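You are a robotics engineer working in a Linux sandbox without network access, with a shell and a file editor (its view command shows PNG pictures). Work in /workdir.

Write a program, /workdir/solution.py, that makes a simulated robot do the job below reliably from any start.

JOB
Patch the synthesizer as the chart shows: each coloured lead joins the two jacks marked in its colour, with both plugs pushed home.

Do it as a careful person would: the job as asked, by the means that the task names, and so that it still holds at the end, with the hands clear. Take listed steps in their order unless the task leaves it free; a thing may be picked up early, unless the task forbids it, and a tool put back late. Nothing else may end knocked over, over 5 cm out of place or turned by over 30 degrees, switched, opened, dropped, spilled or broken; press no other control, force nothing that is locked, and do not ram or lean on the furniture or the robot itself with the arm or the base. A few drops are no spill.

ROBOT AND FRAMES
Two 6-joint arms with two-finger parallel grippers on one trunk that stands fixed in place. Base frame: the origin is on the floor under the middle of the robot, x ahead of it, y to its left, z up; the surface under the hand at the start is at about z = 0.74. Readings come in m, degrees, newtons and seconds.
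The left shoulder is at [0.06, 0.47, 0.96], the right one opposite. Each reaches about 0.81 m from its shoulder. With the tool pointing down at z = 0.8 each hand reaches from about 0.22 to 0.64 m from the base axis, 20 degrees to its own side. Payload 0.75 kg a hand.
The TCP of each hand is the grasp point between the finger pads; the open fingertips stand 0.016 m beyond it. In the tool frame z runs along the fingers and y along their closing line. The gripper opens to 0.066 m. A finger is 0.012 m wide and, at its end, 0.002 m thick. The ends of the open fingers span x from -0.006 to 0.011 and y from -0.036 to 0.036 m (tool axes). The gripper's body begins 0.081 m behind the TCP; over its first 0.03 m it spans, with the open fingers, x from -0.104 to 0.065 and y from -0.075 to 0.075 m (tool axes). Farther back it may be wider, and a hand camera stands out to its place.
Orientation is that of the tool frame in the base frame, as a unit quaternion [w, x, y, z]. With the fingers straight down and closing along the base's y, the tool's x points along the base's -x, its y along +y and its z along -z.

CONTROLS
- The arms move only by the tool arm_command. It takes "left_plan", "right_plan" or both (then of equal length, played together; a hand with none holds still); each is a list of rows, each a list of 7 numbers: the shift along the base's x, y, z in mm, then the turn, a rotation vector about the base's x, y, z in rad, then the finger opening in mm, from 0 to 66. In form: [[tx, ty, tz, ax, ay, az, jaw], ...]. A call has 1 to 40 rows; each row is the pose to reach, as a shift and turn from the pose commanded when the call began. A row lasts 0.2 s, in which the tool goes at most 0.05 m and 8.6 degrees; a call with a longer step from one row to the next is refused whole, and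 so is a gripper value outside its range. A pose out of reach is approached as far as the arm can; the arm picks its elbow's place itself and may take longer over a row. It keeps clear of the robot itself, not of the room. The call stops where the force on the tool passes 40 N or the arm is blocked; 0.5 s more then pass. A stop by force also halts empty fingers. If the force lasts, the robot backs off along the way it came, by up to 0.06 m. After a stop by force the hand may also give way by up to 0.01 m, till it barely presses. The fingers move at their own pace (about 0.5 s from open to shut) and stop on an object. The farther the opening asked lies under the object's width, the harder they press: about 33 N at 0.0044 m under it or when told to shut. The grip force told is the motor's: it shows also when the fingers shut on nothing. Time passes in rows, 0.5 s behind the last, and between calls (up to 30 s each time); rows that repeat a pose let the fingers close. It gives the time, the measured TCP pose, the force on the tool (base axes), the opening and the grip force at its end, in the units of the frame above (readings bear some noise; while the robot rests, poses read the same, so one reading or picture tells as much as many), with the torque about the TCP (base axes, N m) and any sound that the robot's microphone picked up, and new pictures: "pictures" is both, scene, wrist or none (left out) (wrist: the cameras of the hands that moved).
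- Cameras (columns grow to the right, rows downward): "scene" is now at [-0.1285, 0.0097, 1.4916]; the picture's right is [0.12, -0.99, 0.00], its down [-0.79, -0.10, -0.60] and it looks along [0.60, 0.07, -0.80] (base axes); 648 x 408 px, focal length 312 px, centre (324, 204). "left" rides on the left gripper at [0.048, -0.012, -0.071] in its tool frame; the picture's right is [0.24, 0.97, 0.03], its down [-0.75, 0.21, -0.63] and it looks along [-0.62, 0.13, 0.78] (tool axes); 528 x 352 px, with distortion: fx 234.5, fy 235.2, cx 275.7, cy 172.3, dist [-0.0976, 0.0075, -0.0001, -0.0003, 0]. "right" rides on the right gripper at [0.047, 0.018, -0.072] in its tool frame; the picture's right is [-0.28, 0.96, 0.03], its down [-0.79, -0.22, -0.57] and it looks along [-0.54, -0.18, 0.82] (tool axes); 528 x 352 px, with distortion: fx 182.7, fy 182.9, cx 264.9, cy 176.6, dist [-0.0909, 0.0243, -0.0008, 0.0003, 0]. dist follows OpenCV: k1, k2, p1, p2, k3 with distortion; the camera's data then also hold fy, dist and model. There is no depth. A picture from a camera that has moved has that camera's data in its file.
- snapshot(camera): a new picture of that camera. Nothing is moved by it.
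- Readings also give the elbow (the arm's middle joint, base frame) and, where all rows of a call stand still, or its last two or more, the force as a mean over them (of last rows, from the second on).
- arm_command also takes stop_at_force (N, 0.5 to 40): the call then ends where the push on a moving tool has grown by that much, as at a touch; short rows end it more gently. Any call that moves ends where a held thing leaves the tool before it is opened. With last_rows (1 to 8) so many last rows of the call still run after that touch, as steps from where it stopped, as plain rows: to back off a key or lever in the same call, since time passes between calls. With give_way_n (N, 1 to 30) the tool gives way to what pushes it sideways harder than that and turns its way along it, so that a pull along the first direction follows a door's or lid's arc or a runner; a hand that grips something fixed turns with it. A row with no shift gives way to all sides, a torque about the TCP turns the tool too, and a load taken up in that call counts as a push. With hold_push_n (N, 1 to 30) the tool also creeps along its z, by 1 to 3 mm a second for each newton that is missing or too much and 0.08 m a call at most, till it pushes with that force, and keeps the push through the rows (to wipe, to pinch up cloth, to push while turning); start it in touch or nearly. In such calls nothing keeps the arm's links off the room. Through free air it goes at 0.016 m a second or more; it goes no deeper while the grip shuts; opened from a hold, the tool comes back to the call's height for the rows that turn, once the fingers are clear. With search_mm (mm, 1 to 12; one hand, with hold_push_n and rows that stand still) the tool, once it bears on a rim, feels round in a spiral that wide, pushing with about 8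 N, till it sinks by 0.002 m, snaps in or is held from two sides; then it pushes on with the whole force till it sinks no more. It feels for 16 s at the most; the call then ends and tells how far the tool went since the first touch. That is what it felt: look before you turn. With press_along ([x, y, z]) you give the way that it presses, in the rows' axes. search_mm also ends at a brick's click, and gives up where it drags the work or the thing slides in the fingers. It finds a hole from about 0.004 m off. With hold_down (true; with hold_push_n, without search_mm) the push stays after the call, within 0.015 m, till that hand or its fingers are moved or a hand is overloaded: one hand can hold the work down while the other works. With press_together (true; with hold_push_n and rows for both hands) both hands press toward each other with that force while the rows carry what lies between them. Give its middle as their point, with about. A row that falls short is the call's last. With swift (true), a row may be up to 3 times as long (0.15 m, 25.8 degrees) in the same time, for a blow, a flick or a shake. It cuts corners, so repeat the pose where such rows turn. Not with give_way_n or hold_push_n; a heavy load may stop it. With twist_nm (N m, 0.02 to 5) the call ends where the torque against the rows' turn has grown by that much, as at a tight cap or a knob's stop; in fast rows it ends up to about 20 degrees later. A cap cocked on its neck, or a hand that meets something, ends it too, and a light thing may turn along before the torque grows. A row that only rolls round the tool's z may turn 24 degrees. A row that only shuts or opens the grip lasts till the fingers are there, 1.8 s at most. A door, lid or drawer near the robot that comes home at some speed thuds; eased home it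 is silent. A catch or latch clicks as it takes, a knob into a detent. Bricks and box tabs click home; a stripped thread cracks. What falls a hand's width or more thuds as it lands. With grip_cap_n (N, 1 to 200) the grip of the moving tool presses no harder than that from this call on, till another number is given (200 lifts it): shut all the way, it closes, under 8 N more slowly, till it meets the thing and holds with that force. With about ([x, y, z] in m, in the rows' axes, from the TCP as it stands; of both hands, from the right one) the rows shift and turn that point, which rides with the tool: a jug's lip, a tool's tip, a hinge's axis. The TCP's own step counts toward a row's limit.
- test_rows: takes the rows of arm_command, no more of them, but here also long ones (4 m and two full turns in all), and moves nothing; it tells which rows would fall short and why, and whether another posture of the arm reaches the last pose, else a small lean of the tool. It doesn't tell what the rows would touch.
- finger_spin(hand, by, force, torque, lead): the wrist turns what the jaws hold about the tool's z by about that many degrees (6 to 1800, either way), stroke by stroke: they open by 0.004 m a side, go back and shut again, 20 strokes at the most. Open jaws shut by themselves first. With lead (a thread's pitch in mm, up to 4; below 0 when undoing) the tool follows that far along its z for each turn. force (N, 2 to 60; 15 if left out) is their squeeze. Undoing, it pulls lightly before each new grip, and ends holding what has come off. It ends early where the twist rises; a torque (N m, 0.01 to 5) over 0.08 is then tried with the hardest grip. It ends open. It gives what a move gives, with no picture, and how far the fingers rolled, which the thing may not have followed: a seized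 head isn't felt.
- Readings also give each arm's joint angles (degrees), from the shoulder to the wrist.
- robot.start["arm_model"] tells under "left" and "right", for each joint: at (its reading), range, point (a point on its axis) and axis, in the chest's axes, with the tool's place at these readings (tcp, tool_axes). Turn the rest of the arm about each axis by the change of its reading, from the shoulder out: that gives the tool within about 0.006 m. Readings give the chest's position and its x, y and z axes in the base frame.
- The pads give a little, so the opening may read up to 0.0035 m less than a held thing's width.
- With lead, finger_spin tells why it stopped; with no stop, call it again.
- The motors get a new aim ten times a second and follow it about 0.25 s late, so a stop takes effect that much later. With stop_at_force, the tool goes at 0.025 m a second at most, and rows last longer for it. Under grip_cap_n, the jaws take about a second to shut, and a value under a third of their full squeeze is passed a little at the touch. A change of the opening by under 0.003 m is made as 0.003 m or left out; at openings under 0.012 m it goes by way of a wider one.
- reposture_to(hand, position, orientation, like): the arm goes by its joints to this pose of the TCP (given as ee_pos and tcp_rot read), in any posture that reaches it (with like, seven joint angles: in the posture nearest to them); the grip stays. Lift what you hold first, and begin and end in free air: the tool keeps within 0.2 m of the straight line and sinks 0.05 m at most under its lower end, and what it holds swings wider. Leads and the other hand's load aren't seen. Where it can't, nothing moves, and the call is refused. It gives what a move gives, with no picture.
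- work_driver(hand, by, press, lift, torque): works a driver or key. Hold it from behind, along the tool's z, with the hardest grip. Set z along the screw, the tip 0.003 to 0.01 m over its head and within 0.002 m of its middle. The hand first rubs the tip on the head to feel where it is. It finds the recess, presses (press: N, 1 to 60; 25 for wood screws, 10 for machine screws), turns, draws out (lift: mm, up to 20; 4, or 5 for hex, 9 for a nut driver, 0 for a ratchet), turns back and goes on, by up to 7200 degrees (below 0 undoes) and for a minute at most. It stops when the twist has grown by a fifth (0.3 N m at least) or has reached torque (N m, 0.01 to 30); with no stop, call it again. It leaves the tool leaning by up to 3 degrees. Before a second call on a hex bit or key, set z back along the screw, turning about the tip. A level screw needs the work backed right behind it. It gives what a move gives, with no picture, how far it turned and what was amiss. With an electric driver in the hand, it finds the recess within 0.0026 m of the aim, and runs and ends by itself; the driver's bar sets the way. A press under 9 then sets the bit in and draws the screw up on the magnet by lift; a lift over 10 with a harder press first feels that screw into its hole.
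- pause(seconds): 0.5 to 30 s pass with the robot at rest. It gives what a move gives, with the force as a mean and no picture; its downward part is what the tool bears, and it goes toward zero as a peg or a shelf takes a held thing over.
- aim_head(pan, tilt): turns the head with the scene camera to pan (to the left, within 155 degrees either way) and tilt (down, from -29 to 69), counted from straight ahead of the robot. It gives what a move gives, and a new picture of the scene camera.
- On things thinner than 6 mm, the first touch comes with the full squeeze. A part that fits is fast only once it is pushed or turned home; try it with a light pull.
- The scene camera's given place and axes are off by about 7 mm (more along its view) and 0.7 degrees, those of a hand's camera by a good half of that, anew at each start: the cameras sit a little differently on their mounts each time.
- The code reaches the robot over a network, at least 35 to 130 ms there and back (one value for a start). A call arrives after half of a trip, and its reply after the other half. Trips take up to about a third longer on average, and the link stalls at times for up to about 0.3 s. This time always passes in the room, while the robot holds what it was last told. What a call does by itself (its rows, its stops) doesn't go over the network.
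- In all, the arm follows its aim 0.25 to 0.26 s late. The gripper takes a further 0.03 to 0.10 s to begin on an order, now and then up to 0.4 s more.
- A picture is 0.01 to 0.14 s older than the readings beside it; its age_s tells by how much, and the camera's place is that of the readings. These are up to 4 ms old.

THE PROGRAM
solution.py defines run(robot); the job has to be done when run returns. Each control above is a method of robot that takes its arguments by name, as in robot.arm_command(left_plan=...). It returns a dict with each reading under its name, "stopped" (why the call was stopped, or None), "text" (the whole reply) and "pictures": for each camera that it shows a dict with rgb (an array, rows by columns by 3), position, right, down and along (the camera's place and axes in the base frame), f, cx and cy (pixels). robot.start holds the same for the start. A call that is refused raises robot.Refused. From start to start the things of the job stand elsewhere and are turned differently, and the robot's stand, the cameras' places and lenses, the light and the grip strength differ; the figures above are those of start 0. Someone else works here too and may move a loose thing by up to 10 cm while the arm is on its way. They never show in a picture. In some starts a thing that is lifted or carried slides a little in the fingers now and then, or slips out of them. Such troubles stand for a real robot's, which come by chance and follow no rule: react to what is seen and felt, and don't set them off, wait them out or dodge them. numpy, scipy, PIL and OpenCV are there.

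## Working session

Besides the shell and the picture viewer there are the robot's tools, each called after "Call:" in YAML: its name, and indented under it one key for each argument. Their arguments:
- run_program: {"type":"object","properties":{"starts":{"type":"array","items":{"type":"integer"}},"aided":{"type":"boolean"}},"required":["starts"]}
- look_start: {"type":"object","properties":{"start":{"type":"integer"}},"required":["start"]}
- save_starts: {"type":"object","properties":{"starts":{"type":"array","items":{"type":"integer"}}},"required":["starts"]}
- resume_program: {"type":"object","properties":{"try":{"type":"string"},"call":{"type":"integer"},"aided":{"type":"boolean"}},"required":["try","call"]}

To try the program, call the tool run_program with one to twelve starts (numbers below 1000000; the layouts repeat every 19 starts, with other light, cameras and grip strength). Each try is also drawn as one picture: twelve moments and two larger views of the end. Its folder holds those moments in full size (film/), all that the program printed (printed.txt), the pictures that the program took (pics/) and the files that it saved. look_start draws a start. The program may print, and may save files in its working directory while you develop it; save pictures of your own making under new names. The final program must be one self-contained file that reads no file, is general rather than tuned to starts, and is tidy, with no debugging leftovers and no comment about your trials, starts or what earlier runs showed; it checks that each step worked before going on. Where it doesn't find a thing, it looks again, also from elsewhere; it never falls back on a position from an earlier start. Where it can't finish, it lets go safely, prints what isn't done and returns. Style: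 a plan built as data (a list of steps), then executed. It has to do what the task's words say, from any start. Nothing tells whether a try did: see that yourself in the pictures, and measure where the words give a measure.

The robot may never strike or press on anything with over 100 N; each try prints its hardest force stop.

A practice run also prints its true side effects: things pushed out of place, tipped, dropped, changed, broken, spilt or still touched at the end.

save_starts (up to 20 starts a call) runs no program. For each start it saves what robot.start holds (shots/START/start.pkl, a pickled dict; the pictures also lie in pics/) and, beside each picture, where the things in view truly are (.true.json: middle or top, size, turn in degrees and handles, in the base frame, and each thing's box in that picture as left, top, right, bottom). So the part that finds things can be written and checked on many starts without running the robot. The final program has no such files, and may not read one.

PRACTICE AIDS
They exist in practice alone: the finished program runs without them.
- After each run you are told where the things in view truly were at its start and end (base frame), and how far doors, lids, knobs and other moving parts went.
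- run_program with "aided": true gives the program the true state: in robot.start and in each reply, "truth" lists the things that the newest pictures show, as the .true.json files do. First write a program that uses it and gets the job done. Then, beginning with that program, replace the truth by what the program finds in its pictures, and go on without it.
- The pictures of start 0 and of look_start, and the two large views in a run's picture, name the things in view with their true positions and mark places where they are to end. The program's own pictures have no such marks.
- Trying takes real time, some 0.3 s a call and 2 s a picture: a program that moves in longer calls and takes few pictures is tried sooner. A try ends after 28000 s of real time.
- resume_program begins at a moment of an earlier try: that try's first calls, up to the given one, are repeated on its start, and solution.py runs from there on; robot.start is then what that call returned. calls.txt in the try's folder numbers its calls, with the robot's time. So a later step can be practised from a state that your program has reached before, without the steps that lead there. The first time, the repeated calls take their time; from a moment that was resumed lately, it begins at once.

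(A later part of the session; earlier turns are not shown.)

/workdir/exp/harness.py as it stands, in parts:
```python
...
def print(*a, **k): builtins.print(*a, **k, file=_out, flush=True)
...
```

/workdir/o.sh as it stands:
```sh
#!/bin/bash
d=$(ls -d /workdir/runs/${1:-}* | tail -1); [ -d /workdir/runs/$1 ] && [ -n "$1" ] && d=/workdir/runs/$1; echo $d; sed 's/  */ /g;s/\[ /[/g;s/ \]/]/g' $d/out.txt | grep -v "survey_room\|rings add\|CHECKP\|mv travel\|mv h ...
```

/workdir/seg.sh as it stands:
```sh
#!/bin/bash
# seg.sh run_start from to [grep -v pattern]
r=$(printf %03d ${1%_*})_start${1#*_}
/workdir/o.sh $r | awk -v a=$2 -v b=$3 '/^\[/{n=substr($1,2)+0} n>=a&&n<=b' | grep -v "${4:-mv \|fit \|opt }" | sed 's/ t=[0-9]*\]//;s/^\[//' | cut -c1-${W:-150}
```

```bash
cd /workdir && python vw.py 3 1.0 36_30:500-527 36_32:421-446 && python - <<'E'
import cv2;print(cv2.imread('/workdir/v/a.png').shape)
E
```

```text
(1408, 1584, 3)
```

View /workdir/v/a.png

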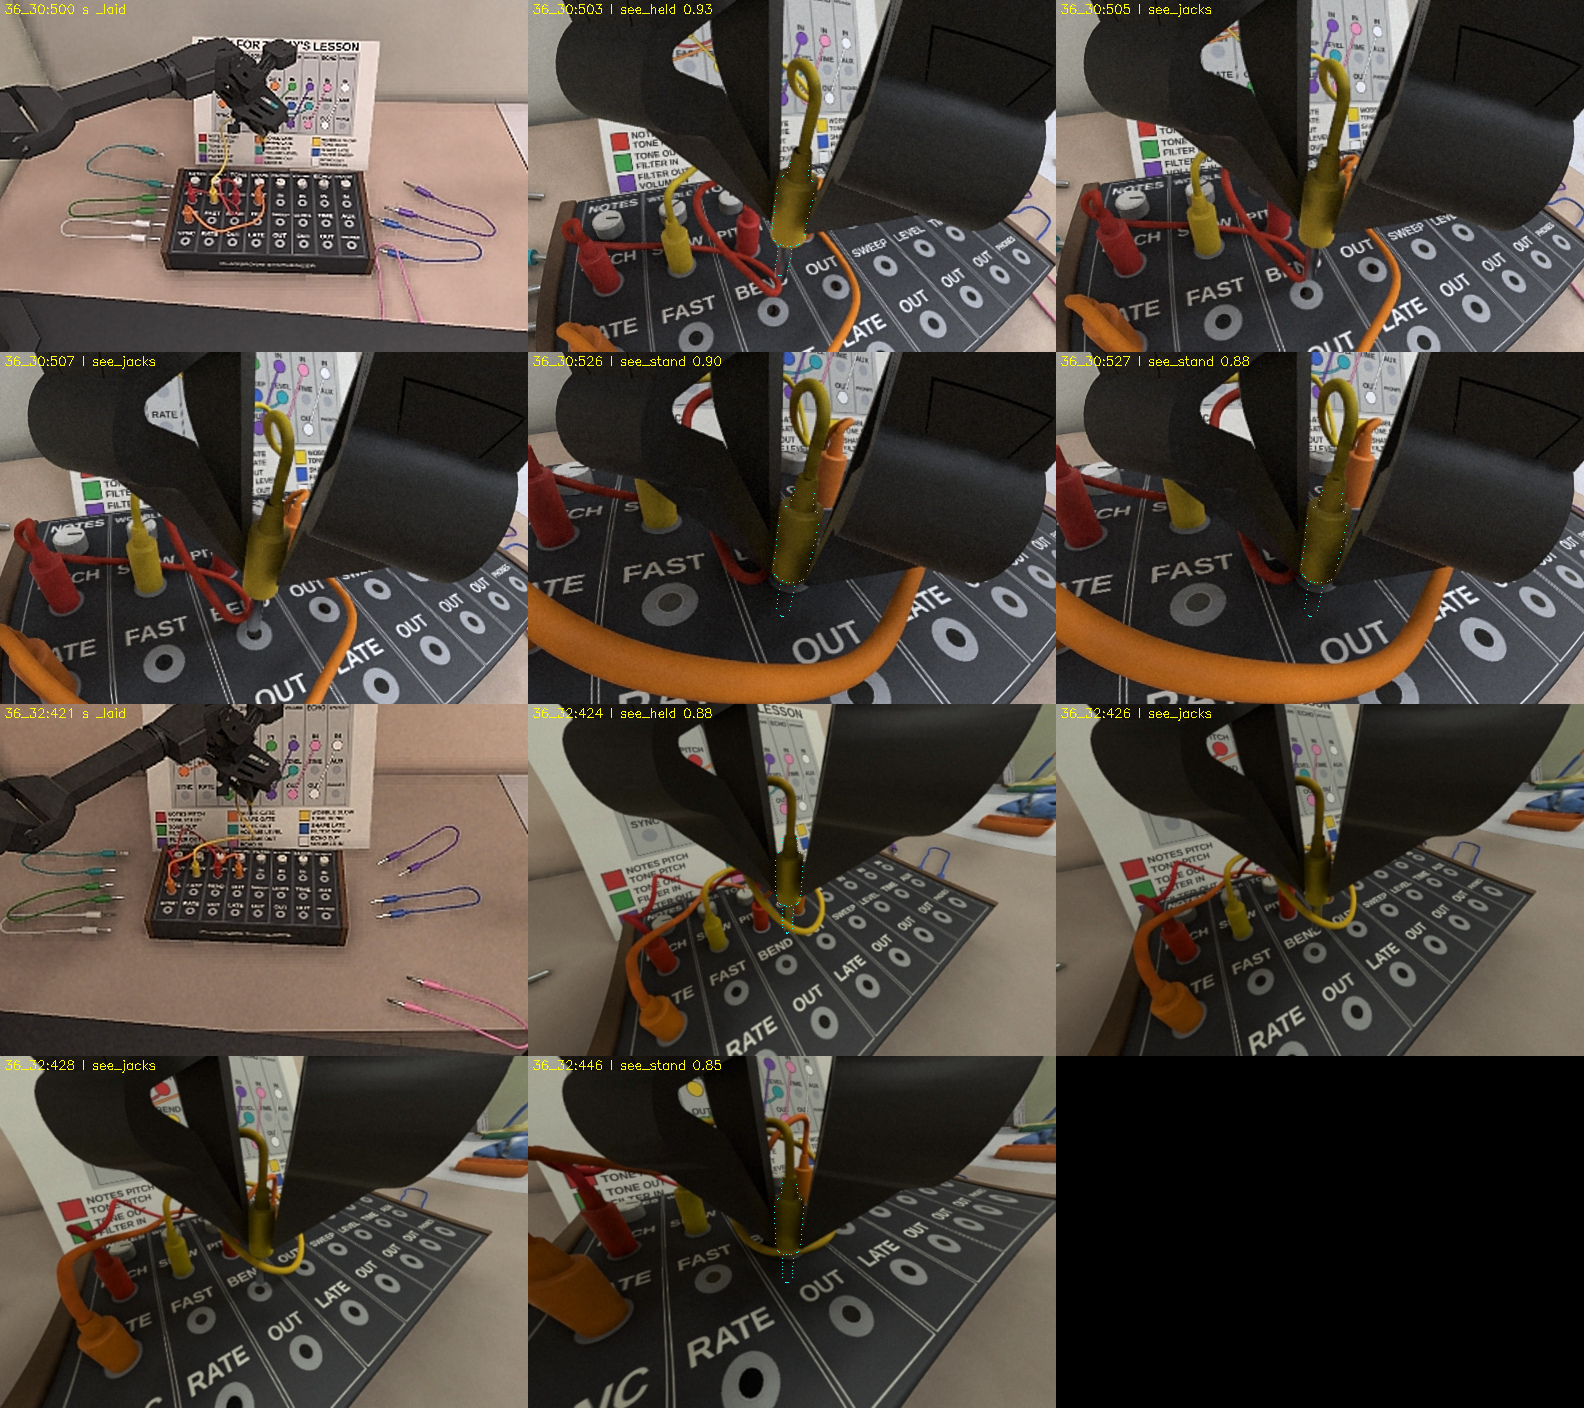

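```bash
cd /workdir && cat tw.py rod.py sc.py; ls *.py exp
```

```text
from dev import *; loadall(); import re
# tw.py RUN : twist of each lead
D=np.degrees
def hd(arm): return bearing(np.cross(arm.tool[:3,1],UP))
for d in sorted(glob.glob('/workdir/runs/%03d_start*'%int(sys.argv[1])),key=lambda p:int(p.split('start')[1])):
    L={n:r for n,_,_,r in pickle.load(open(d+'/log.pkl','rb'))};ev=[]
    for l in open(d+'/out.txt'):
        m=re.match(r'\[(\d+) t=\d+\] PLUG_IN (\w+) (\w+) (\d+)',l)
        if m: ev.append([int(m[1]),m[2],m[3],int(m[4]),None])
        m=re.match(r'\[(\d+) t=\d+\]   @ press 0.0',l)
        if m: ev[-1][4]=bearing(np.cross(toolof(L[int(m[1])],ev[-1][1])[:3,1],UP))
    ev=[e for e in ev if e[4] is not None]
    for e1,e2 in zip(ev[::2],ev[1::2]):
        r0,plan=kept(d+'/state_%d.bin'%e1[0]);r1=kept(d+'/state_%d.bin'%e2[0])[0];i=e1[1]=='right';w=r0.arms[i]
        a0,b0,a1,b1=hd(w),hd(r0.arms[1-i]),hd(r1.arms[i]),hd(r1.arms[1-i])
        if not r0.arms[1-i].hold: continue
        off=((r0.arms[1-i].tool@r0.arms[1-i].held)-(w.tool@w.held))[:3,3];de=wrap(bearing(off)-a0)
        psi=bearing(r0.room.jacks[e2[3]]-r0.room.jacks[e1[3]]);psi=wrap(psi+w.side*np.pi/2)-w.side*np.pi/2
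        print(d.split('start')[1],e1[1][0],e1[2][:3],e1[3],e2[3],'a0 %4.0f b0 %4.0f d %4.0f a1 %4.0f b1 %4.0f f %4.0f %4.0f psi %4.0f twist %4.0f'%tuple(D([a0,b0,de,a1,b1,e1[4],e2[4],psi,e1[4]+e2[4]-2*psi+2*de+a0-b0-a1+b1])))
print(D(w.kin.range).T)
import os; os.environ['OPENBLAS_NUM_THREADS']='1'
from dev import *; loadall(); import copy
N,H=22,0.0148;I3=np.eye(3);D=np.radians
def hat(v): return np.cross(I3,v[...,None,:])
def expm(v):
    a=length(v)[...,None,None]+1e-12;K=hat(v)/a;return I3+np.sin(a)*K+(1-np.cos(a))*(K@K)
def logm(R):
    v=np.stack([R[...,2,1]-R[...,1,2],R[...,0,2]-R[...,2,0],R[...,1,0]-R[...,0,1]],-1)/2;s=length(v)+1e-12
    return v*(np.arctan2(s,(np.trace(R,axis1=-1,axis2=-2)-1)/2)/s)[...,None]
BALLS=np.array([(x,s*y,z,r) for x,y,z,r in[(2,8,6,9),(0,10,-6,12),(-1,13,-20,17),(-4,19,-45,27),(-4,19,-70,30),(0,18,-100,32),(0,54,-100,27)] for s in(1,-1)]+[(49,-12,-72,14),(40,-12,-90,12),(-45,0,-125,18),(-82,0,-110,25),(0,0,-135,32)])/1000
MX=np.maximum.outer(np.arange(N),np.arange(N));FAR=np.abs(np.subtract.outer(np.arange(N),np.arange(N)))>2
class Rod:
    def __init__(s,B,a0,seed=0,lg=(.042,.056),kf=(8,20),rest=(.3,1)):
        g=np.random.default_rng(seed);s.B=B;s.k=(g.uniform(*lg,B)**3/H)[:,None,None];s.tau=g.uniform(*kf,B)[:,None,None]*H
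        u=np.exp(-.5*((np.arange(N+1)-N/2-g.normal(size=(B,1)))*H/g.uniform(.02,.045,(B,1)))**2)
        s.rest=(u/u.sum(1,keepdims=True)*np.pi*g.uniform(*rest,(B,1)))[...,None]*heading(g.uniform(0,7,B))[:,None]
        s.A=np.array([0,0,.42,0,0,a0]);ang=np.pi-4*np.arctan(np.exp(-(np.arange(N)+.5)*H/.025))
        s.R=np.tile(about(Z,a0)@about(Y,ang),(B,1,1,1));s.mf=np.zeros((B,N+1,3));s.ff=np.zeros((B,N,3));s.th=None;s.RB=None;s.first=None;s.hand=False;s.obst=np.zeros((0,4));s.p=s.nodes()
        s.A[3:5]=.2*heading(a0+np.pi/2)[:2]
        for _ in range(60): s.step()
        R=s.R[:,-1];s.RB=expm(np.cross(R[...,2],-UP))@R;s.E=np.r_[s.p[:,-1].mean(0),0,0,0];s.off=s.p[:,-1]-s.E[:3];s.hd=0
    def nodes(s): return s.A[:3]+H*np.cumsum(s.R[...,2],1)
    def step(s):
        B=s.B;p=s.nodes();RA=turn(s.A[3:6]*LEVEL)@about(Z,s.A[5]);free=s.RB is None
        if not free: L=turn(s.E[3:6]*LEVEL)
        F=np.concatenate([np.tile(RA,(B,1,1,1)),s.R,(s.R[:,-1] if free else L@about(Z,s.E[5])@s.RB)[:,None]],1)
        th=logm(F[:,:-1].swapaxes(-1,-2)@F[:,1:])
        if s.th is not None: s.mf+=4*(th-s.th);s.mf*=np.minimum(1,s.tau/(length(s.mf)[...,None]+1e-12))
        s.th=th;M=(F[:,:-1]@(s.k*((th-s.rest)*[1,1,.8]+s.mf))[...,None])[...,0]
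        f=np.zeros((B,N,3));f[...,2]=-H;W=np.tile(I3*.15,(B,N,1,1))
        if free: f[:,-1,2]-=.2;M[:,-1]=0
        else:
            s.off*=.95;f[:,-1]+=300*(s.E[:3]+s.off-p[:,-1]);W[:,-1]+=300*I3
            n=np.maximum(.003-p[...,2],0)*30;f[...,2]+=n;s.ff-=5*(p-s.p)*LEVEL;s.ff*=np.minimum(1,.7*n/(length(s.ff)+1e-12))[...,None];f+=s.ff;W+=(p[...,2]<.0035)[...,None,None]*np.diag([3,3,30])
            ob=[s.obst,[[*(s.A[:3]-RA[:,2]*d),.010] for d in(.016,.03)],[[*(s.E[:3]-L[:,2]*d),r] for d,r in((.016,.01),(.03,.01),(.044,.008),(.056,.008))]]
            if s.hand: T=grasp(pose(L@leaning(s.E[5]+s.hd,0),s.E[:3]-L[:,2]*.038),READY,.42);ob.append(np.c_[apply(T,BALLS[:,:3]),BALLS[:,3]])
            if s.first is not None: T=grasp(pose(RA@leaning(0,0),s.A[:3]-RA[:,2]*.038+s.first),READY,.42);ob.append(np.c_[apply(T,BALLS[:,:3]),BALLS[:,3]])
            ob=np.vstack(ob)
            for q,rr,kk in((np.broadcast_to(ob[:,:3],(B,len(ob),3)),np.tile(ob[:,3],(N,1)),30),(p,FAR*.012,30)):
                d2=dot(p,p)[...,None]+dot(q,q)[:,None]-2*p@q.swapaxes(1,2);b,i,j=np.nonzero((d2<rr**2)&(rr>0));d=p[b,i]-q[b,j];u=unit(d)
                np.add.at(f,(b,i),kk*u*(rr[i,j]-length(d))[:,None]);np.add.at(W,(b,i),kk*(1+(q is p))*u[:,None]*u[...,None]+3*I3)
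        s.pull=300*length(s.E[:3]-p[:,-1]) if not free else 0;s.p=p;S=np.cumsum(f[:,::-1],1)[:,::-1];t=s.R[...,2];g=M[:,1:]-M[:,:-1]+H*np.cross(t,S)
        C=np.cumsum(W[:,::-1],1)[:,::-1];K=hat(t)*H;U=K.swapaxes(-1,-2).reshape(B,3*N,3)@(C@K).transpose(0,2,1,3).reshape(B,3,3*N)
        Hs=np.where(UPPER,U,U.swapaxes(1,2))+4*s.k*(LAPF if free else LAP);Hs[:,DI,DI]+=np.repeat(H*np.maximum(dot(S,t),0),3,1)
        dx=np.linalg.solve(Hs,g.reshape(B,-1,1)).reshape(B,N,3);dx*=np.minimum(1,.25/(length(dx).max(1)+1e-12))[:,None,None];s.R=expm(dx)@s.R
    def move(s,E,A=None,settle=12):
        E0,A0=s.E.copy(),s.A.copy();E=np.array(E,float);A=A0 if A is None else np.array(A,float);w=[1,1,1,.06,.06,.05,];n=int(max(length((E-E0)*w),length((A-A0)*w))/.0016)+1
        for i in range(1,n+1+settle): u=min(1,i/n);s.E=E0+u*(E-E0);s.A=A0+u*(A-A0);s.step()
LAP=np.kron(2*np.eye(N)-np.eye(N,k=1)-np.eye(N,k=-1),I3);LAPF=LAP.copy();LAPF[-3:,-3:]=I3*1.01;UPPER=np.kron(np.triu(np.ones((N,N))),np.ones((3,3)))>0;DI=np.arange(3*N)
def prefix(a0,b0,f1,B=40,wait=(-.04,-.14,.17),meet=(-.13,0,.18),lean=(0,0),**k):
    r=Rod(B,D(a0),**k);r.first=np.zeros(3);r.move([*wait,-D(lean[1]),D(lean[0]),D(60-b0)],[0,0,.16,0,0,D(f1)]);r.move(r.E,[0,0,.038,0,0,D(f1)])
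    for u in np.linspace(0,1,40): r.first=u*(UP*.075-.025*heading(D(f1)));r.step()
    o=r.first
    for u in np.linspace(0,1,100): r.first=o+u*(meet-UP*.038-.06*heading(D(-48))-o);r.step()
    r.hook=np.abs(r.pull)>5;r.first=None;r.move([*meet,0,0,D(97-b0)]);r.hd=D(-48)-r.E[5];r.hand=True;return r
def finish(r,jack,f2,ways):
    r=copy.deepcopy(r);jack=np.r_[jack,0]
    for place,lean,side,hd in ways: r.move([*place,*(lean*heading(side+np.pi/2))[:2],hd-r.hd])
    for z in(.108,.058): r.move([*jack[:2],z,0,0,D(f2)-r.hd])
    p=r.p;m=(p[:,1:]+p[:,:-1])/2;q=np.hstack([p,m]);r.near=np.where(q[...,2]<.02,length((q-jack)*LEVEL),1).min(1)
    r.move([*jack[:2],.038,0,0,r.E[5]]);r.high=r.p[...,2].max(1);r.hand=False;r.move(r.E,settle=40);r.jack=jack;return r
def draw(r,lab):
    im=np.full((250,250,3),255,np.uint8);P=lambda p:np.int32(np.stack([125-(p[...,1]-r.jack[1]/2)*850,140-(p[...,0]-r.jack[0]/2)*850],-1))
    for p,n,h in zip(r.p,r.near,r.high): cv2.polylines(im,[P(p)],False,(220,0,0) if n<.014 else (0,160,0) if h>.12 else (90,90,200),1,cv2.LINE_AA)
    cv2.circle(im,tuple(P(np.zeros(3)).tolist()),6,(0,0,0),-1);cv2.circle(im,tuple(P(r.jack).tolist()),6,(0,0,0),2);cv2.putText(im,lab+' n%d h%d'%((r.near<.014).sum(),(r.high>.12).sum()),(3,12),0,.4,(0,0,0));return im
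from dev import *; loadall()
# sc.py cols run:n|who|last ... : head pictures zoomed on the synth
ims=[]
for spec in sys.argv[2:]:
  run,ns=spec.split(':');shot,V,F,rig=views(run);S=[n for n in V if V[n]['cam']=='scene']
  for t in ns.split(','):
    if t[0].isdigit(): a,b=(t.split('-')*2)[:2];sel=[n for n in S if int(a)<=n<=int(b)]
    elif t=='last': sel=S[-1:]
    else: sel=[n for n in S if V[n]['who']==t][1:]
    for n in sel:
        v=shot(n,colour='red').view;c=v.project(rig.room.panel[:3,3]+[.02,0,.04]);k=2.0;M=np.array([[k,0,200-k*c[0]],[0,k,140-k*c[1]]])
        im=cv2.warpAffine((255*(v.rgb/255.)**.75).astype(np.uint8),M,(400,270),flags=cv2.INTER_CUBIC);cv2.putText(im,run.split('_')[-1]+':'+str(n),(3,264),0,.45,(255,255,0),1)
        ims.append(im)
grid(ims,int(sys.argv[1]))
build.py
cg.py
chr.py
cn.py
crop.py
dev.py
ed.py
ho.py
ins.py
km.py
lk.py
mont.py
oc.py
p1.py
pr.py
r1.py
r2.py
r3.py
r4.py
r5.py
r6.py
r7.py
rf.py
rod.py
sc.py
sm.py
sn.py
solution.py
t.py
t1.py
t2.py
t3.py
tw.py
vw.py
w1.py
w2.py
w3.py
w4.py
zj.py

exp:
base.py
e1.py
e10.py
e11.py
e12.py
e13.py
e2.py
e3.py
e4.py
e5.py
e6.py
e7.py
e8.py
e9.py
fine.py
full.py
harness.py
ins.py
pull.py
shed.py
snag.py
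```

```bash
cd /workdir && python sc.py 3 36_20:last 36_25:last 36_26:last 36_28:last 36_29:last 36_30:last 36_32:last 36_33:last 36_34:last 36_35:last 36_36:last 36_56:last
```

```text
(no output)
```

View /workdir/v/a.png

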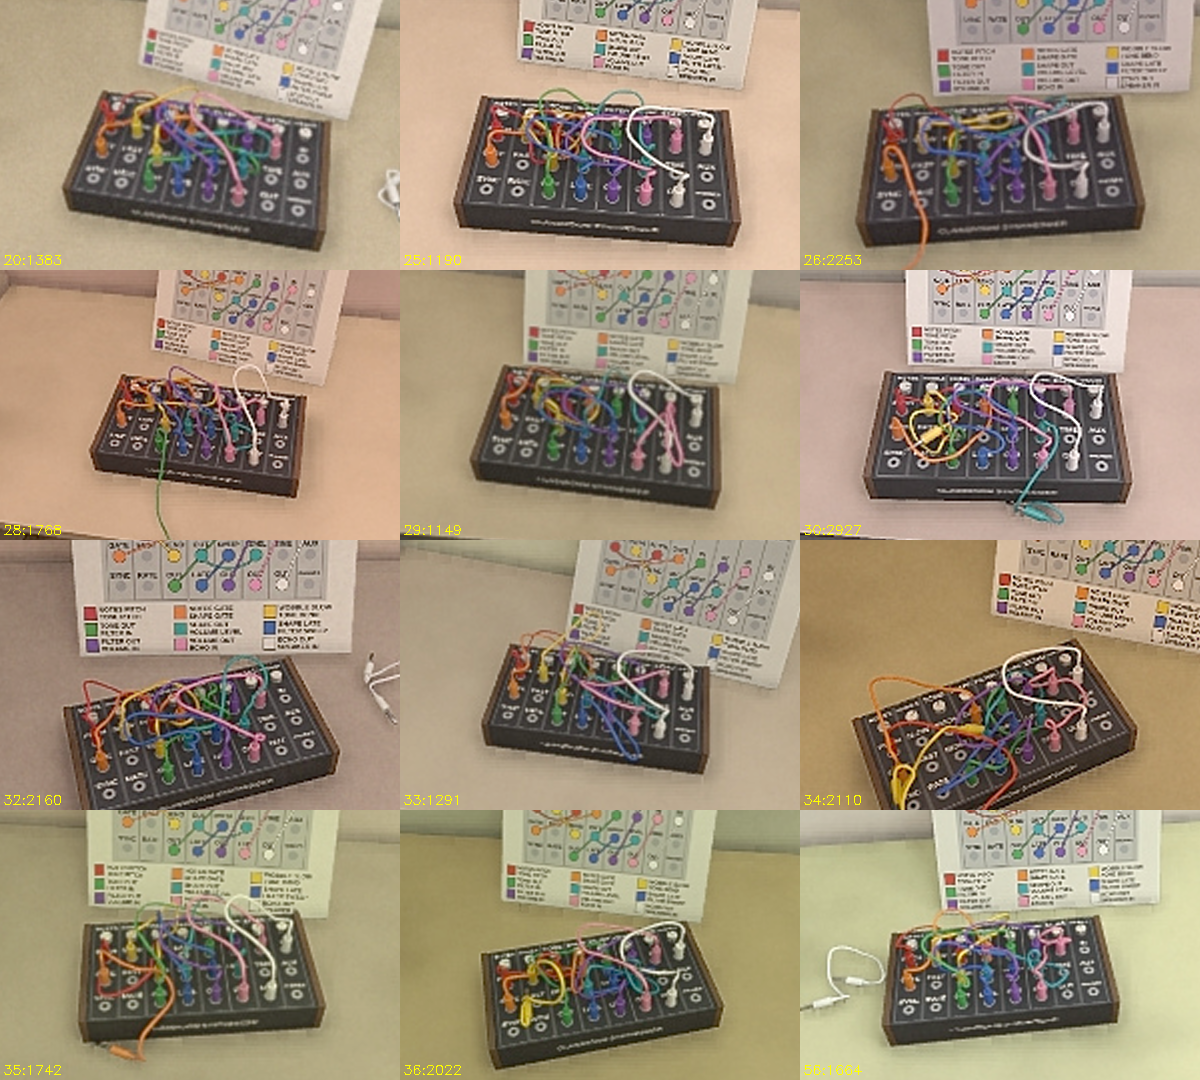

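```bash
cd /workdir && W=200 ./seg.sh 36_26 270 288 "opt \|@" ; echo; W=200 ./seg.sh 36_26 734 797 "opt \|@\|mv brush"; echo; W=200 ./seg.sh 36_28 494 533 "opt \|@"
```

```text
270 fit see_standing 0.86 d -0.1 0.0 3.3 tilt 0.0 -0.0
271 grip l 23 22.9 F 2 -3 0
272 fit see_standing 0.92 d -0.1 -0.2 3.1 tilt 0.0 0.0
273 mv plug_in l 402 251 838 e 0.2 -0.8 0.1 F -1 0 -6 o 22.9
274 mv withdraw l 394 253 863 e -1.6 -0.1 -1.9 F 6 -4 -3 o 22.9
275 mv withdraw l 387 255 890 e -0.1 -0.9 -0.2 F -0 1 -6 o 22.9
275 HAND_OVER right orange
278 fit see_plug 0.87 d 1.9 -2.5 10.1 tilt -14.7 -11.2
280 fit see_plug 0.90 0.82 d 4.8 2.9 -9.6 tilt -8.2 -5.6
281 mv take l 230 170 960 e -1.1 -0.3 -1.9 F -4 6 -1 o 27.8
282 grip l 0 11.0 F -3 5 1
282 closed held 6.7 0.0 22.7 phi 22.6
283 >> ['heard: thud', 'stopped in row 1 (left hand): the held thing left the tool; the commanded pose is now the measured one']
Trouble: a move was stopped: stopped in row 1 (left hand): the held thing left the tool; the commanded pose is now the measured one
283 RECOVER
284 grip l 25 24.9 F 0 0 2
285 mv withdraw r 254 127 962 e 2.7 2.4 14.4 F 4 9 -4 o 15.9
286 mv withdraw r 260 113 998 e 1.6 2.5 13.9 F 5 9 -2 o 15.9
287 PICK_UP orange left

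734 mv withdraw l 345 165 876 e -2.8 -2.0 -3.6 F 2 -1 -5 o 22.6
734 HAND_OVER right green
737 fit see_plug 1.00 d -0.6 -2.1 1.8 tilt -3.4 -4.2
739 fit see_plug 0.87 0.92 d 2.5 1.6 -5.3 tilt -13.5 -8.5
740 mv take l 224 128 999 e -3.6 1.3 -4.6 F -5 5 -3 o 28.4
741 grip l 0 0.0 F -2 5 -1
742 grip l 23.299999999999997 22.9 F 0 1 -1
743 mv close_on l 190 162 986 e -2.4 -0.4 1.0 F 4 -6 1 o 22.9
Trouble: the left hand missed the plug
743 RECOVER
743 HAND_OVER right green
746 fit see_plug 0.83 d -0.9 -1.2 -1.5 tilt 2.5 -0.9
748 fit see_plug 0.95 0.78 d -0.8 -1.5 -0.6 tilt -6.9 -8.5
749 mv take l 228 119 1001 e -3.0 2.1 -3.4 F -5 6 -2 o 28.1
750 grip l 0 12.5 F -5 8 -0
750 closed held 3.7 0.0 22.2 phi 22.1
751 grip r 16.0 16.2 F 1 4 -1
754 fit see_slant 0.93 d -3.1 0.9 1.9 tilt -5.2 0.1
755 fit see_held 0.95 d -3.1 0.4 0.5 tilt 0.0 1.8
755 held see_slant 0.7 0.2 22.9 lat 1.8 slid 1.8 0.95
755 slant held 0.7 0.2 22.9 phi 16.9 0.93
755 PLUG_IN left green 4
760 mv take_aim l 471 86 886 e -1.5 -0.0 -0.5 F 2 -1 3 o 12.5
761 fit see_held 0.88 d -1.5 0.4 1.6 tilt -0.0 1.0
761 held take_aim 0.1 0.3 24.1 lat 1.0 slid 0.1 0.88
762 mv take_aim l 471 85 870 e -1.3 -0.7 1.1 F -3 3 2 o 12.5
763 rings see_jacks 7
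764 mv take_aim l 471 86 855 e -1.1 -1.1 -0.1 F -0 -0 3 o 12.5
765 rings see_jacks 7
782 fit see_held 0.80 d -2.4 -0.9 -0.1 tilt 0.0 1.1
782 held firm -1.9 -0.9 24.2 lat 1.1 slid 1.7 0.80
782 aim held 0.1 0.3 24.1 phi 16.9 fix 0.1 -1.0 0.4 tip -2.1 2.4 2.3
783 mv plug_in l 468 90 900 e -4.6 3.5 -6.4 F -0 -0 -5 o 12.2
783 SHOW_PLUG left green
785 fit see_slant 1.12 d 3.5 0.3 -0.2 tilt 22.0 0.0
786 fit see_held 0.94 d -1.5 0.2 -0.6 tilt 0.0 1.6
786 held see_slant 1.6 0.1 22.6 lat 1.6 slid 1.2 0.94
786 slant held 1.6 0.1 22.6 phi 39.5 1.12
Trouble: the green plug does not find its jack
786 RECOVER
786 PLUG_IN left green 4
790 >> ['stopped in row 6 (left hand): the held thing left the tool; the commanded pose is now the measured one']
Trouble: a move was stopped: stopped in row 6 (left hand): the held thing left the tool; the commanded pose is now the measured one
790 RECOVER
791 grip l 25 24.9 F -1 1 0
792 mv withdraw l 473 127 963 e 2.3 -2.7 10.6 F -0 1 -4 o 24.9
793 mv withdraw l 462 117 999 e 0.1 -3.4 10.7 F 0 1 -5 o 24.9
795 mv withdraw r 363 -422 1153 e -0.5 -0.4 6.4 F 1 0 -4 o 66.1
796 mv withdraw r 356 -423 1183 e 1.6 0.4 3.2 F -5 -0 -5 o 66.1
797 PICK_UP green left

494 fit see_plug 0.98 d -0.3 0.1 -0.0 tilt -0.9 0.3
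496 fit see_plug 0.98 d -0.1 0.1 0.0 tilt -0.8 0.2
496 swing 0.1 -0.2 0.1 0.0
497 mv take r 407 127 897 e 0.2 -0.3 1.1 F -5 -9 2 o 38.0
498 grip r 0 2.9 F -5 -7 2
498 closed held -17.5 0.0 2.7 phi 73.9
498 PLUG_IN left green 18
500 mv take_aim l 426 164 887 e 0.0 -0.3 -0.1 F 2 0 3 o 12.2
501 fit see_held 0.98 d -1.3 0.0 1.3 tilt -0.0 -0.4
501 held take_aim 7.0 -0.0 24.5 lat -0.4 slid 0.0 0.98
502 mv take_aim l 425 165 869 e -0.3 0.4 -0.6 F 2 -0 4 o 12.2
503 rings see_jacks 14
504 mv take_aim l 425 165 855 e -0.5 0.5 -0.6 F 2 -1 3 o 12.2
505 rings see_jacks 13
505 aim held 7.0 -0.0 24.5 phi 18.2 fix 0.1 -0.2 -0.2 tip -0.4 0.0 7.5
513 >> ['heard: snap']
515 fit see_standing 0.96 d -0.7 0.0 3.7 tilt -0.0 0.0
516 grip l 23 23.2 F -0 -0 0
517 fit see_standing 0.97 d -0.7 0.0 3.7 tilt -0.0 0.1
518 mv plug_in l 427 164 839 e 0.7 -0.0 0.6 F -1 0 -5 o 23.2
519 mv withdraw l 421 167 866 e 0.2 -0.1 0.2 F 6 -5 -3 o 23.2
520 mv withdraw l 417 169 895 e 1.3 -1.0 1.3 F 0 -1 -5 o 23.2
520 HAND_OVER right green
523 fit see_plug 0.97 d 2.7 -3.9 4.1 tilt 3.1 0.2
525 fit see_plug 0.93 0.87 d 1.3 1.0 -3.7 tilt -11.6 -8.2
526 mv take l 254 114 965 e -1.0 -0.2 -1.9 F -4 5 -3 o 28.1
527 grip l 0 11.2 F -3 4 0
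527 closed held 7.3 0.0 22.4 phi 23.1
528 grip r 16.0 15.7 F 2 3 2
531 fit see_slant 0.02 d -11.3 0.5 1.5 tilt -2.8 0.0
532 fit see_held 0.14 d -2.7 0.3 -2.9 tilt -0.0 -0.9
532 held see_slant 7.3 0.0 22.4 lat 0.0 slid inf 0.14
532 slant held 7.3 0.0 22.4 phi 23.1 0.02
Trouble: the left hand has lost its plug
532 RECOVER
533 >> ['heard: thud']
533 grip l 25 25.0 F 1 0 -1
533 PICK_UP green left
```

```bash
cd /workdir && python vw.py 3 1.0 36_26:278-280,737-739 36_28:523-531 36_56:141-147
```

```text
(no output)
```

View /workdir/v/a.png

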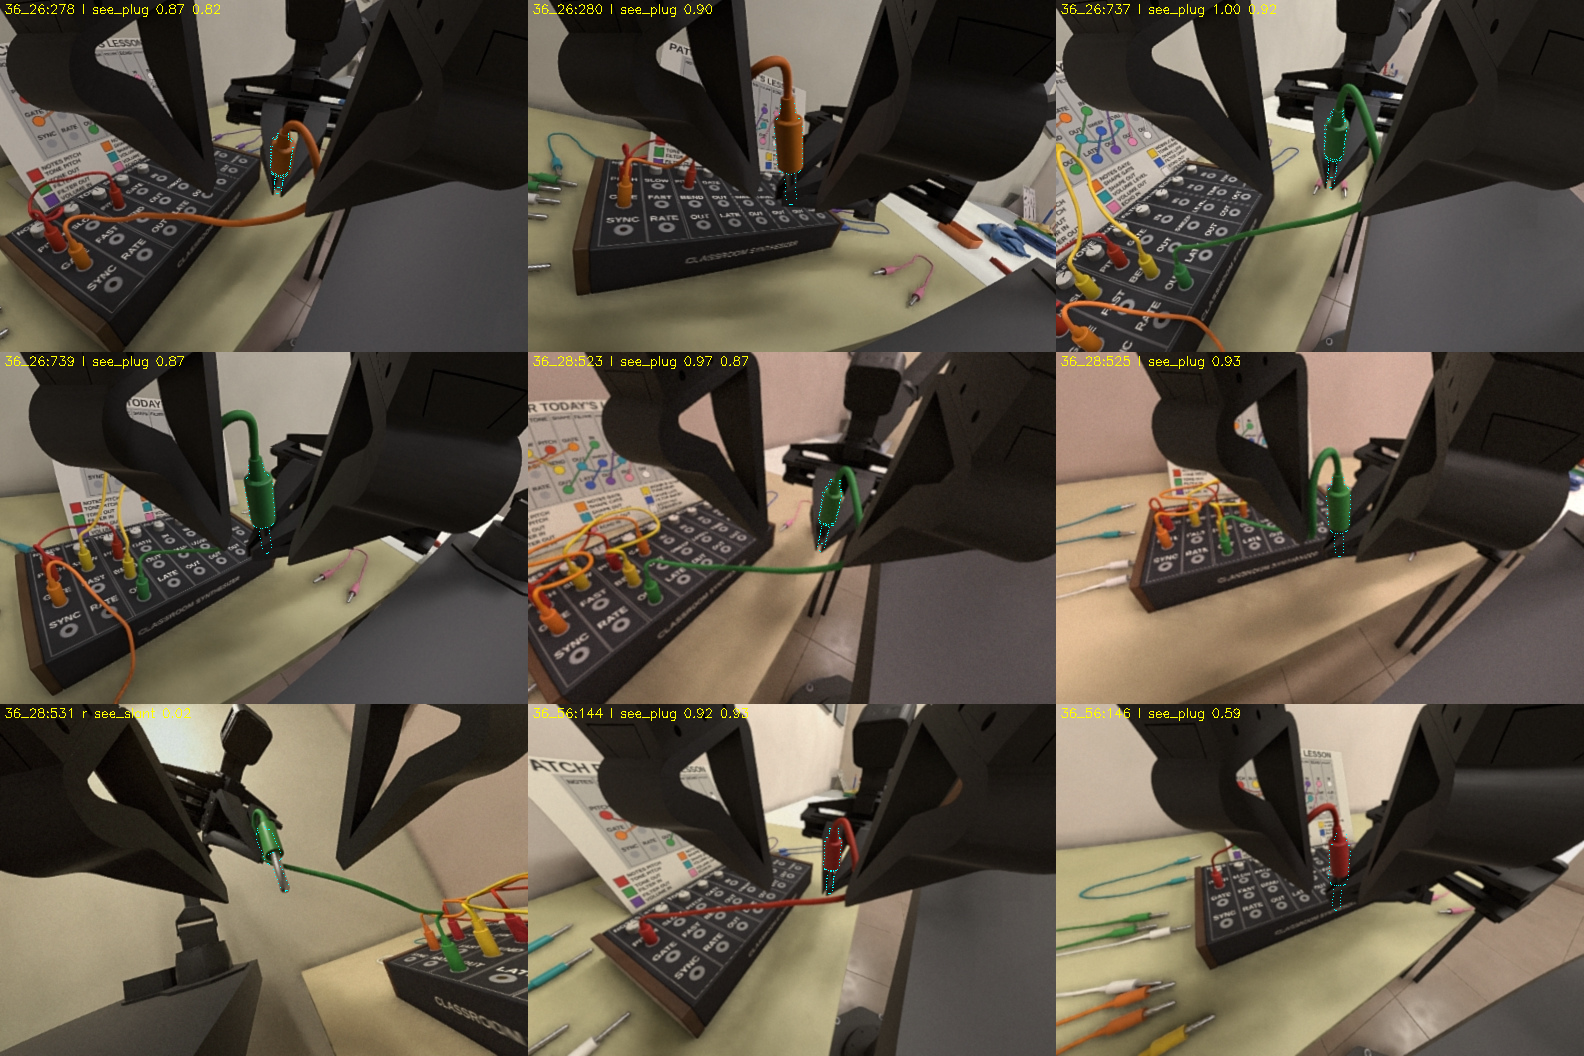

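```bash
cd /workdir && W=140 ./seg.sh 36_20 1051 1128 "opt \|@\|mv \|rings"; python vw.py 3 1.0 36_20:1066-1126
```

```text
1051 PICK_UP white right
1057 fit fit 0.61 0.29 d 0.7 -1.5 -1.3 tilt -0.4 -4.6
1057 fit fit 0.59 0.33 d 0.5 0.1 0.6 tilt -0.4 -3.1
1057 fit fit 0.52 0.39 d 0.3 -2.4 -3.5 tilt -0.8 -6.2
1057 fit fit 0.78 0.52 d -0.3 3.9 2.0 tilt -0.6 6.1
1057 loose [('481 340 748', np.float64(0.89)), ('420 309 748', np.float64(0.47))]
1057 chosen 0.4 left 481 340 748 entry 0 16.0
1060 fit pick_up 0.69 d -0.3 -1.0 0.7 tilt -0.4 -0.3
1062 fit pick_up 0.60 d -0.1 0.5 0.2 tilt 0.5 0.6
1065 grip l 0 4.9 F -6 1 3
1065 closed held -19.0 0.0 7.4 phi 80.0
1067 HAND_OVER left white
1070 fit see_plug 0.81 d 4.7 -3.9 -3.7 tilt 3.8 -1.6
1072 fit see_plug 0.54 0.86 d -2.9 2.6 1.2 tilt -0.6 1.1
1074 grip r 0 12.6 F -5 -5 0
1074 closed held 8.2 0.0 22.6 phi 22.8
1075 grip l 16.0 16.0 F 3 -4 4
1078 fit see_slant 0.53 d 5.3 1.0 -2.2 tilt -2.8 -0.0
1079 fit see_held 0.31 d -2.0 0.1 1.3 tilt -0.0 -0.1
1079 held see_slant 6.8 0.2 23.9 lat -0.1 slid 0.5 0.31
1079 slant held 6.8 0.2 23.9 phi 20.0 0.53
1079 CATCH_OTHER_END right white
1081 fit see_plug 0.68 d 6.8 -12.2 -8.2 tilt -3.3 -0.3
1083 fit see_plug 0.64 0.63 d -5.3 1.2 2.2 tilt 1.4 -0.1
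1085 fit see_plug 0.69 0.63 0.65 d 0.2 0.1 -0.5 tilt 0.6 -0.1
1087 fit see_plug 0.70 d -0.2 0.0 0.0 tilt 0.5 -0.1
1089 fit see_plug 0.69 d 0.0 0.0 0.1 tilt 0.4 -0.0
1091 fit see_plug 0.71 d 0.2 -0.0 0.2 tilt 0.4 -0.1
1093 fit see_plug 0.71 d 0.2 -0.0 0.2 tilt 0.3 -0.0
1093 swing 0.1 0.1 0.0 0.1
1095 grip l 0 4.9 F -6 10 2
1095 closed held -14.0 0.0 4.7 phi 76.0
1095 PLUG_IN right white 7
1098 fit see_held 0.02 d -0.7 0.8 0.5 tilt 0.0 -0.1
1098 held take_aim 6.8 0.2 23.9 lat -0.1 slid inf 0.02
1098 aim held 6.8 0.2 23.9 phi 20.0 fix 0.0 0.0 0.0 tip 0.4 0.2 40.6
1099 SHOW_PLUG right white
1101 fit see_slant 0.72 d -0.4 0.4 0.9 tilt -0.1 -0.0
1102 fit see_held 0.14 d -0.8 0.2 1.1 tilt 0.0 -0.6
1102 held see_slant 6.8 0.2 23.9 lat -0.1 slid inf 0.14
1102 slant held 6.8 0.2 23.9 phi 19.9 0.72
Trouble: the white plug does not find its jack
1102 RECOVER
1102 PLUG_IN right white 7
1105 fit see_held 0.08 d 1.5 -1.7 -0.6 tilt -0.0 0.6
1105 held take_aim 6.8 0.2 23.9 lat -0.1 slid inf 0.08
1105 aim held 6.8 0.2 23.9 phi 19.9 fix 0.0 0.0 0.0 tip 0.1 0.5 41.0
1106 SHOW_PLUG right white
1108 fit see_slant 0.68 d 0.1 0.6 0.4 tilt 0.1 -0.0
1109 fit see_held 0.15 d 0.1 0.1 0.7 tilt 0.0 -0.6
1109 held see_slant 6.8 0.2 23.9 lat -0.1 slid inf 0.15
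1109 slant held 6.8 0.2 23.9 phi 20.0 0.68
Trouble: the white plug does not find its jack
1109 RECOVER
1110 HAND_OVER left white
1113 fit see_plug 0.79 d 3.0 -3.7 -1.0 tilt -3.3 2.9
1115 fit see_plug 0.78 0.80 d -3.0 2.0 2.1 tilt 1.8 -1.1
1117 grip r 0 12.6 F -6 -7 -3
1117 closed held 9.2 0.0 23.0 phi 22.7
1118 grip l 16.0 16.0 F -8 11 -6
1121 fit see_slant 0.80 d -0.7 -0.1 -0.7 tilt 0.8 -0.0
1122 fit see_held 0.23 d -2.2 0.3 -0.4 tilt -0.0 -0.1
1122 held see_slant 9.3 0.0 22.9 lat 0.0 slid inf 0.23
1122 slant held 9.3 0.0 22.9 phi 23.5 0.80
1122 CATCH_OTHER_END right white
1124 fit see_plug 0.65 d 79.0 51.9 5.7 tilt 5.7 7.9
1126 fit see_plug 0.12 0.61 d 2.0 -1.1 0.8 tilt 0.8 0.3
Trouble: the left hand does not see the white plug
1126 RECOVER
1128 CATCH_OTHER_END right white
```

View /workdir/v/a.png

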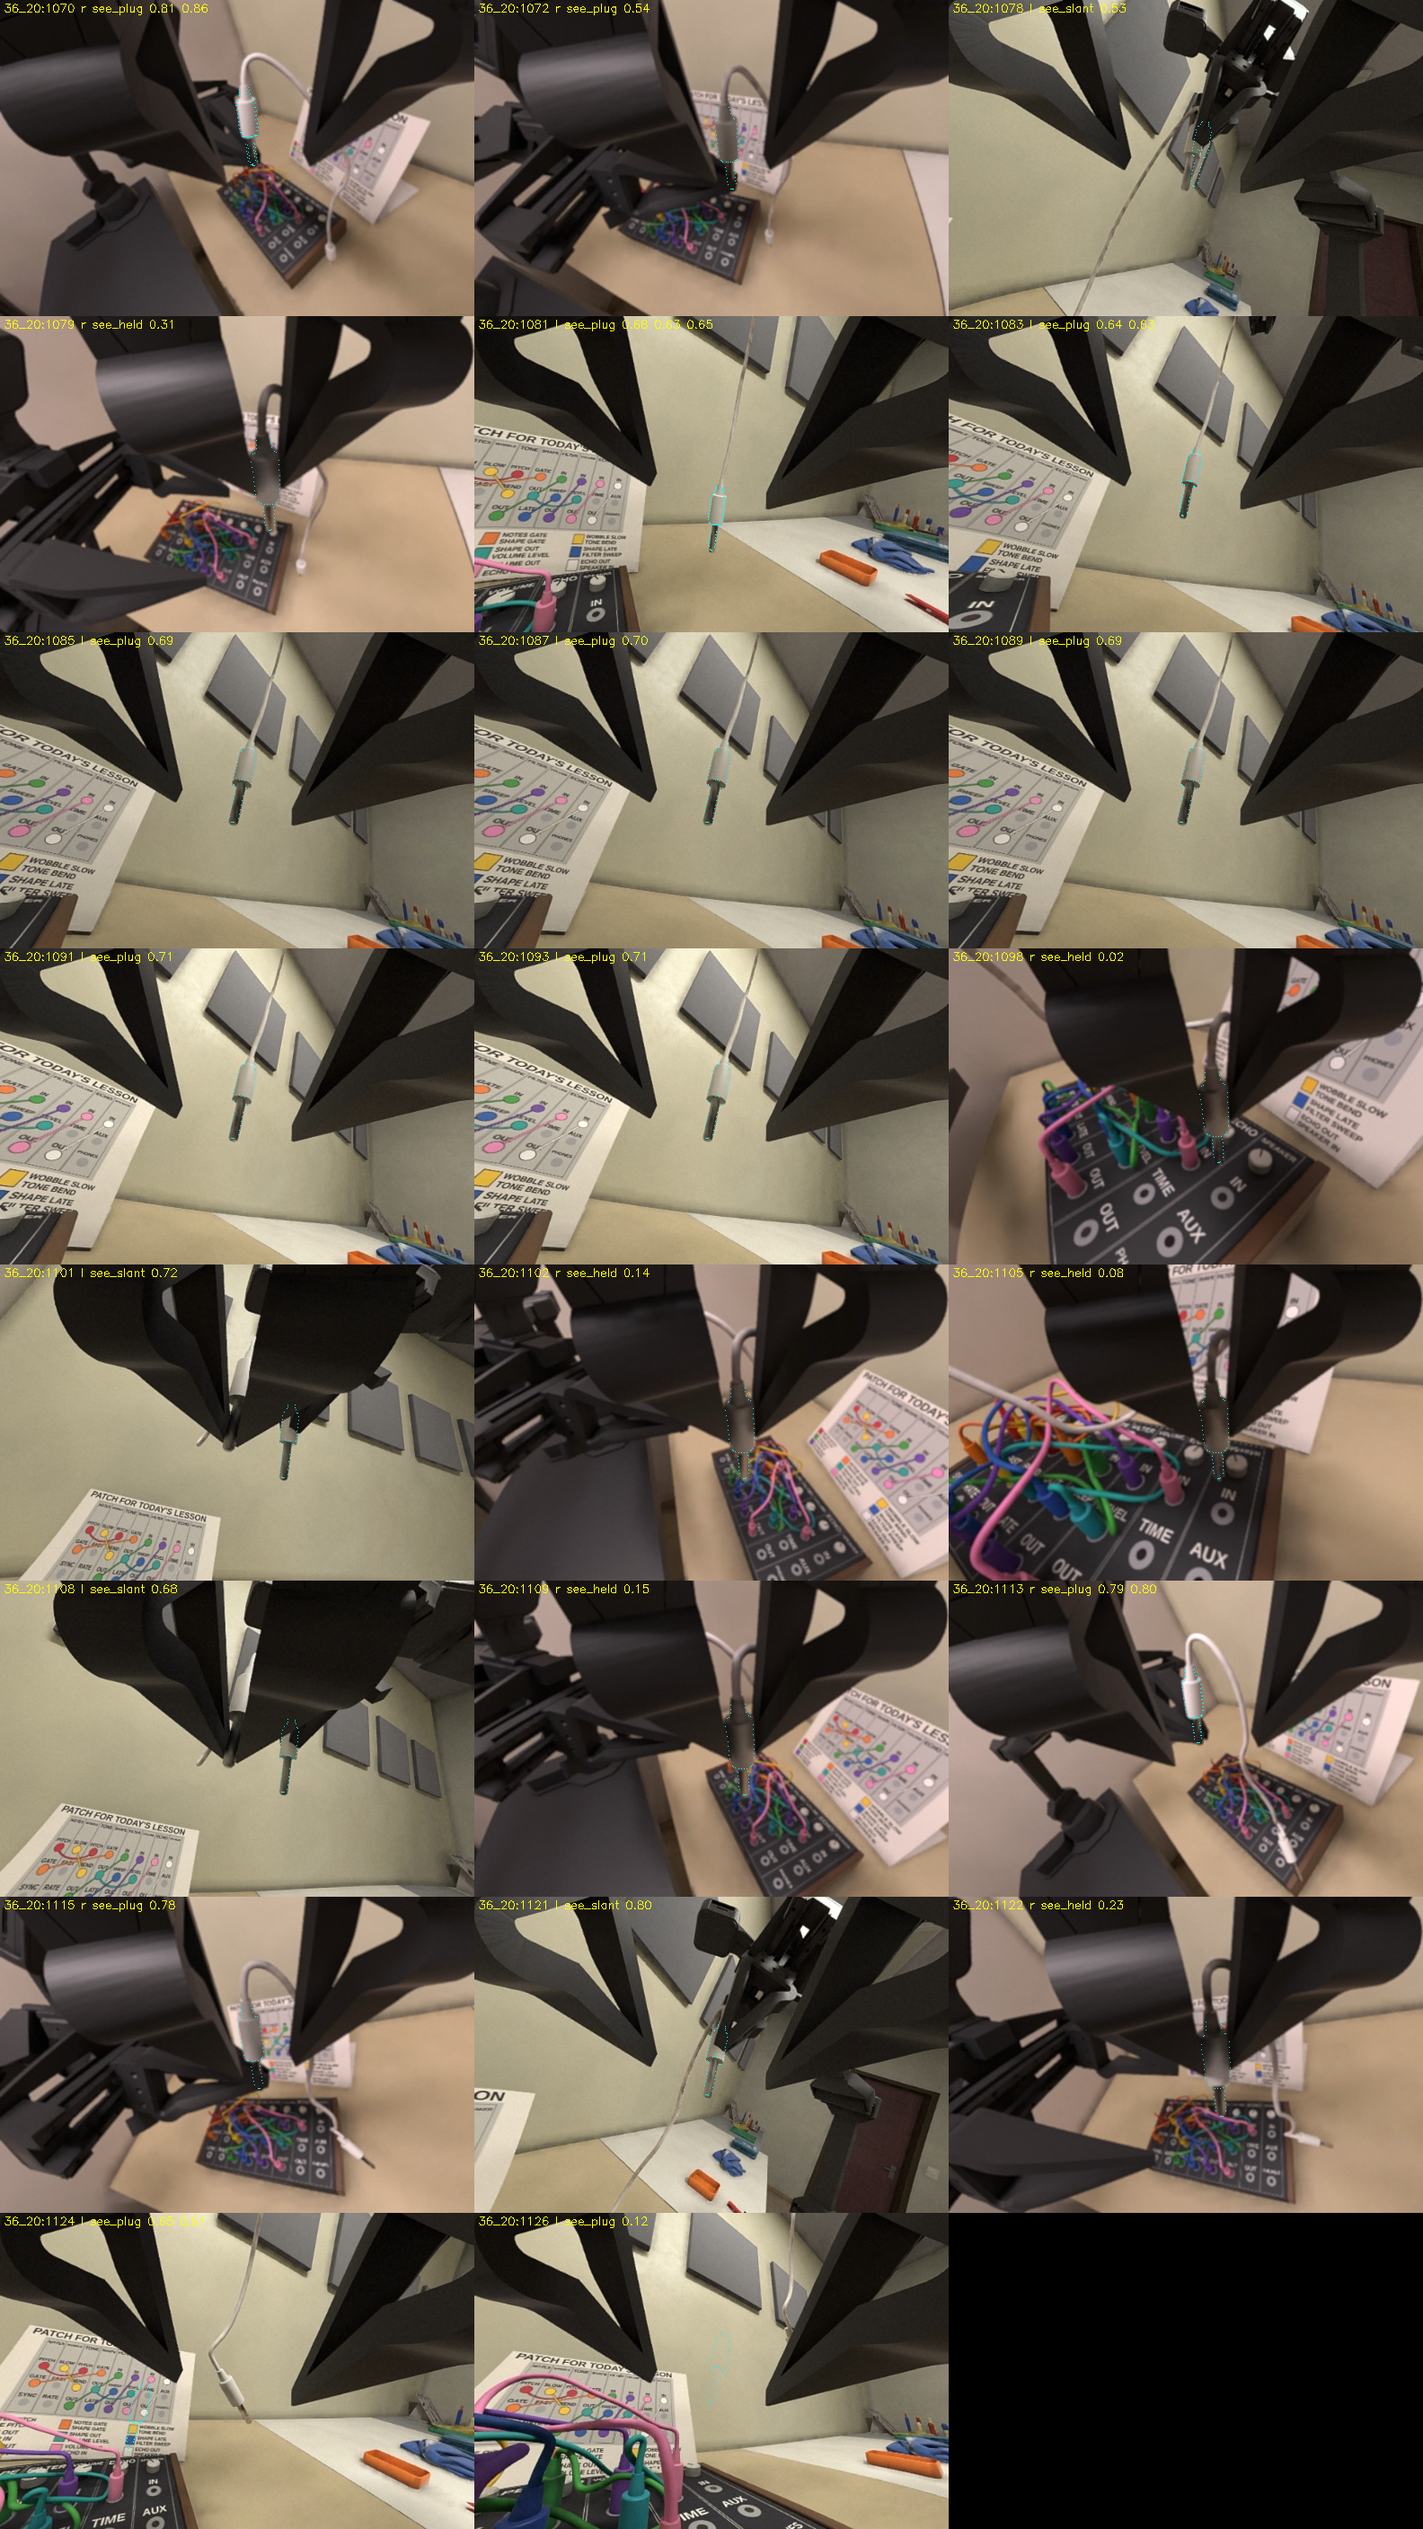

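```bash
cd /workdir && python vw.py 4 0.75 36_32:1703,1756,1843,1999 36_56:1449-1453,1508 36_33:1137-1141,1047-1049 36_35:150,202 36_26:1439 36_30:933,1633 36_34:1473-1474; python -c "
import cv2;print(cv2.imread('/workdir/v/a.png').shape)"
```

```text
(1320, 1584, 3)
```

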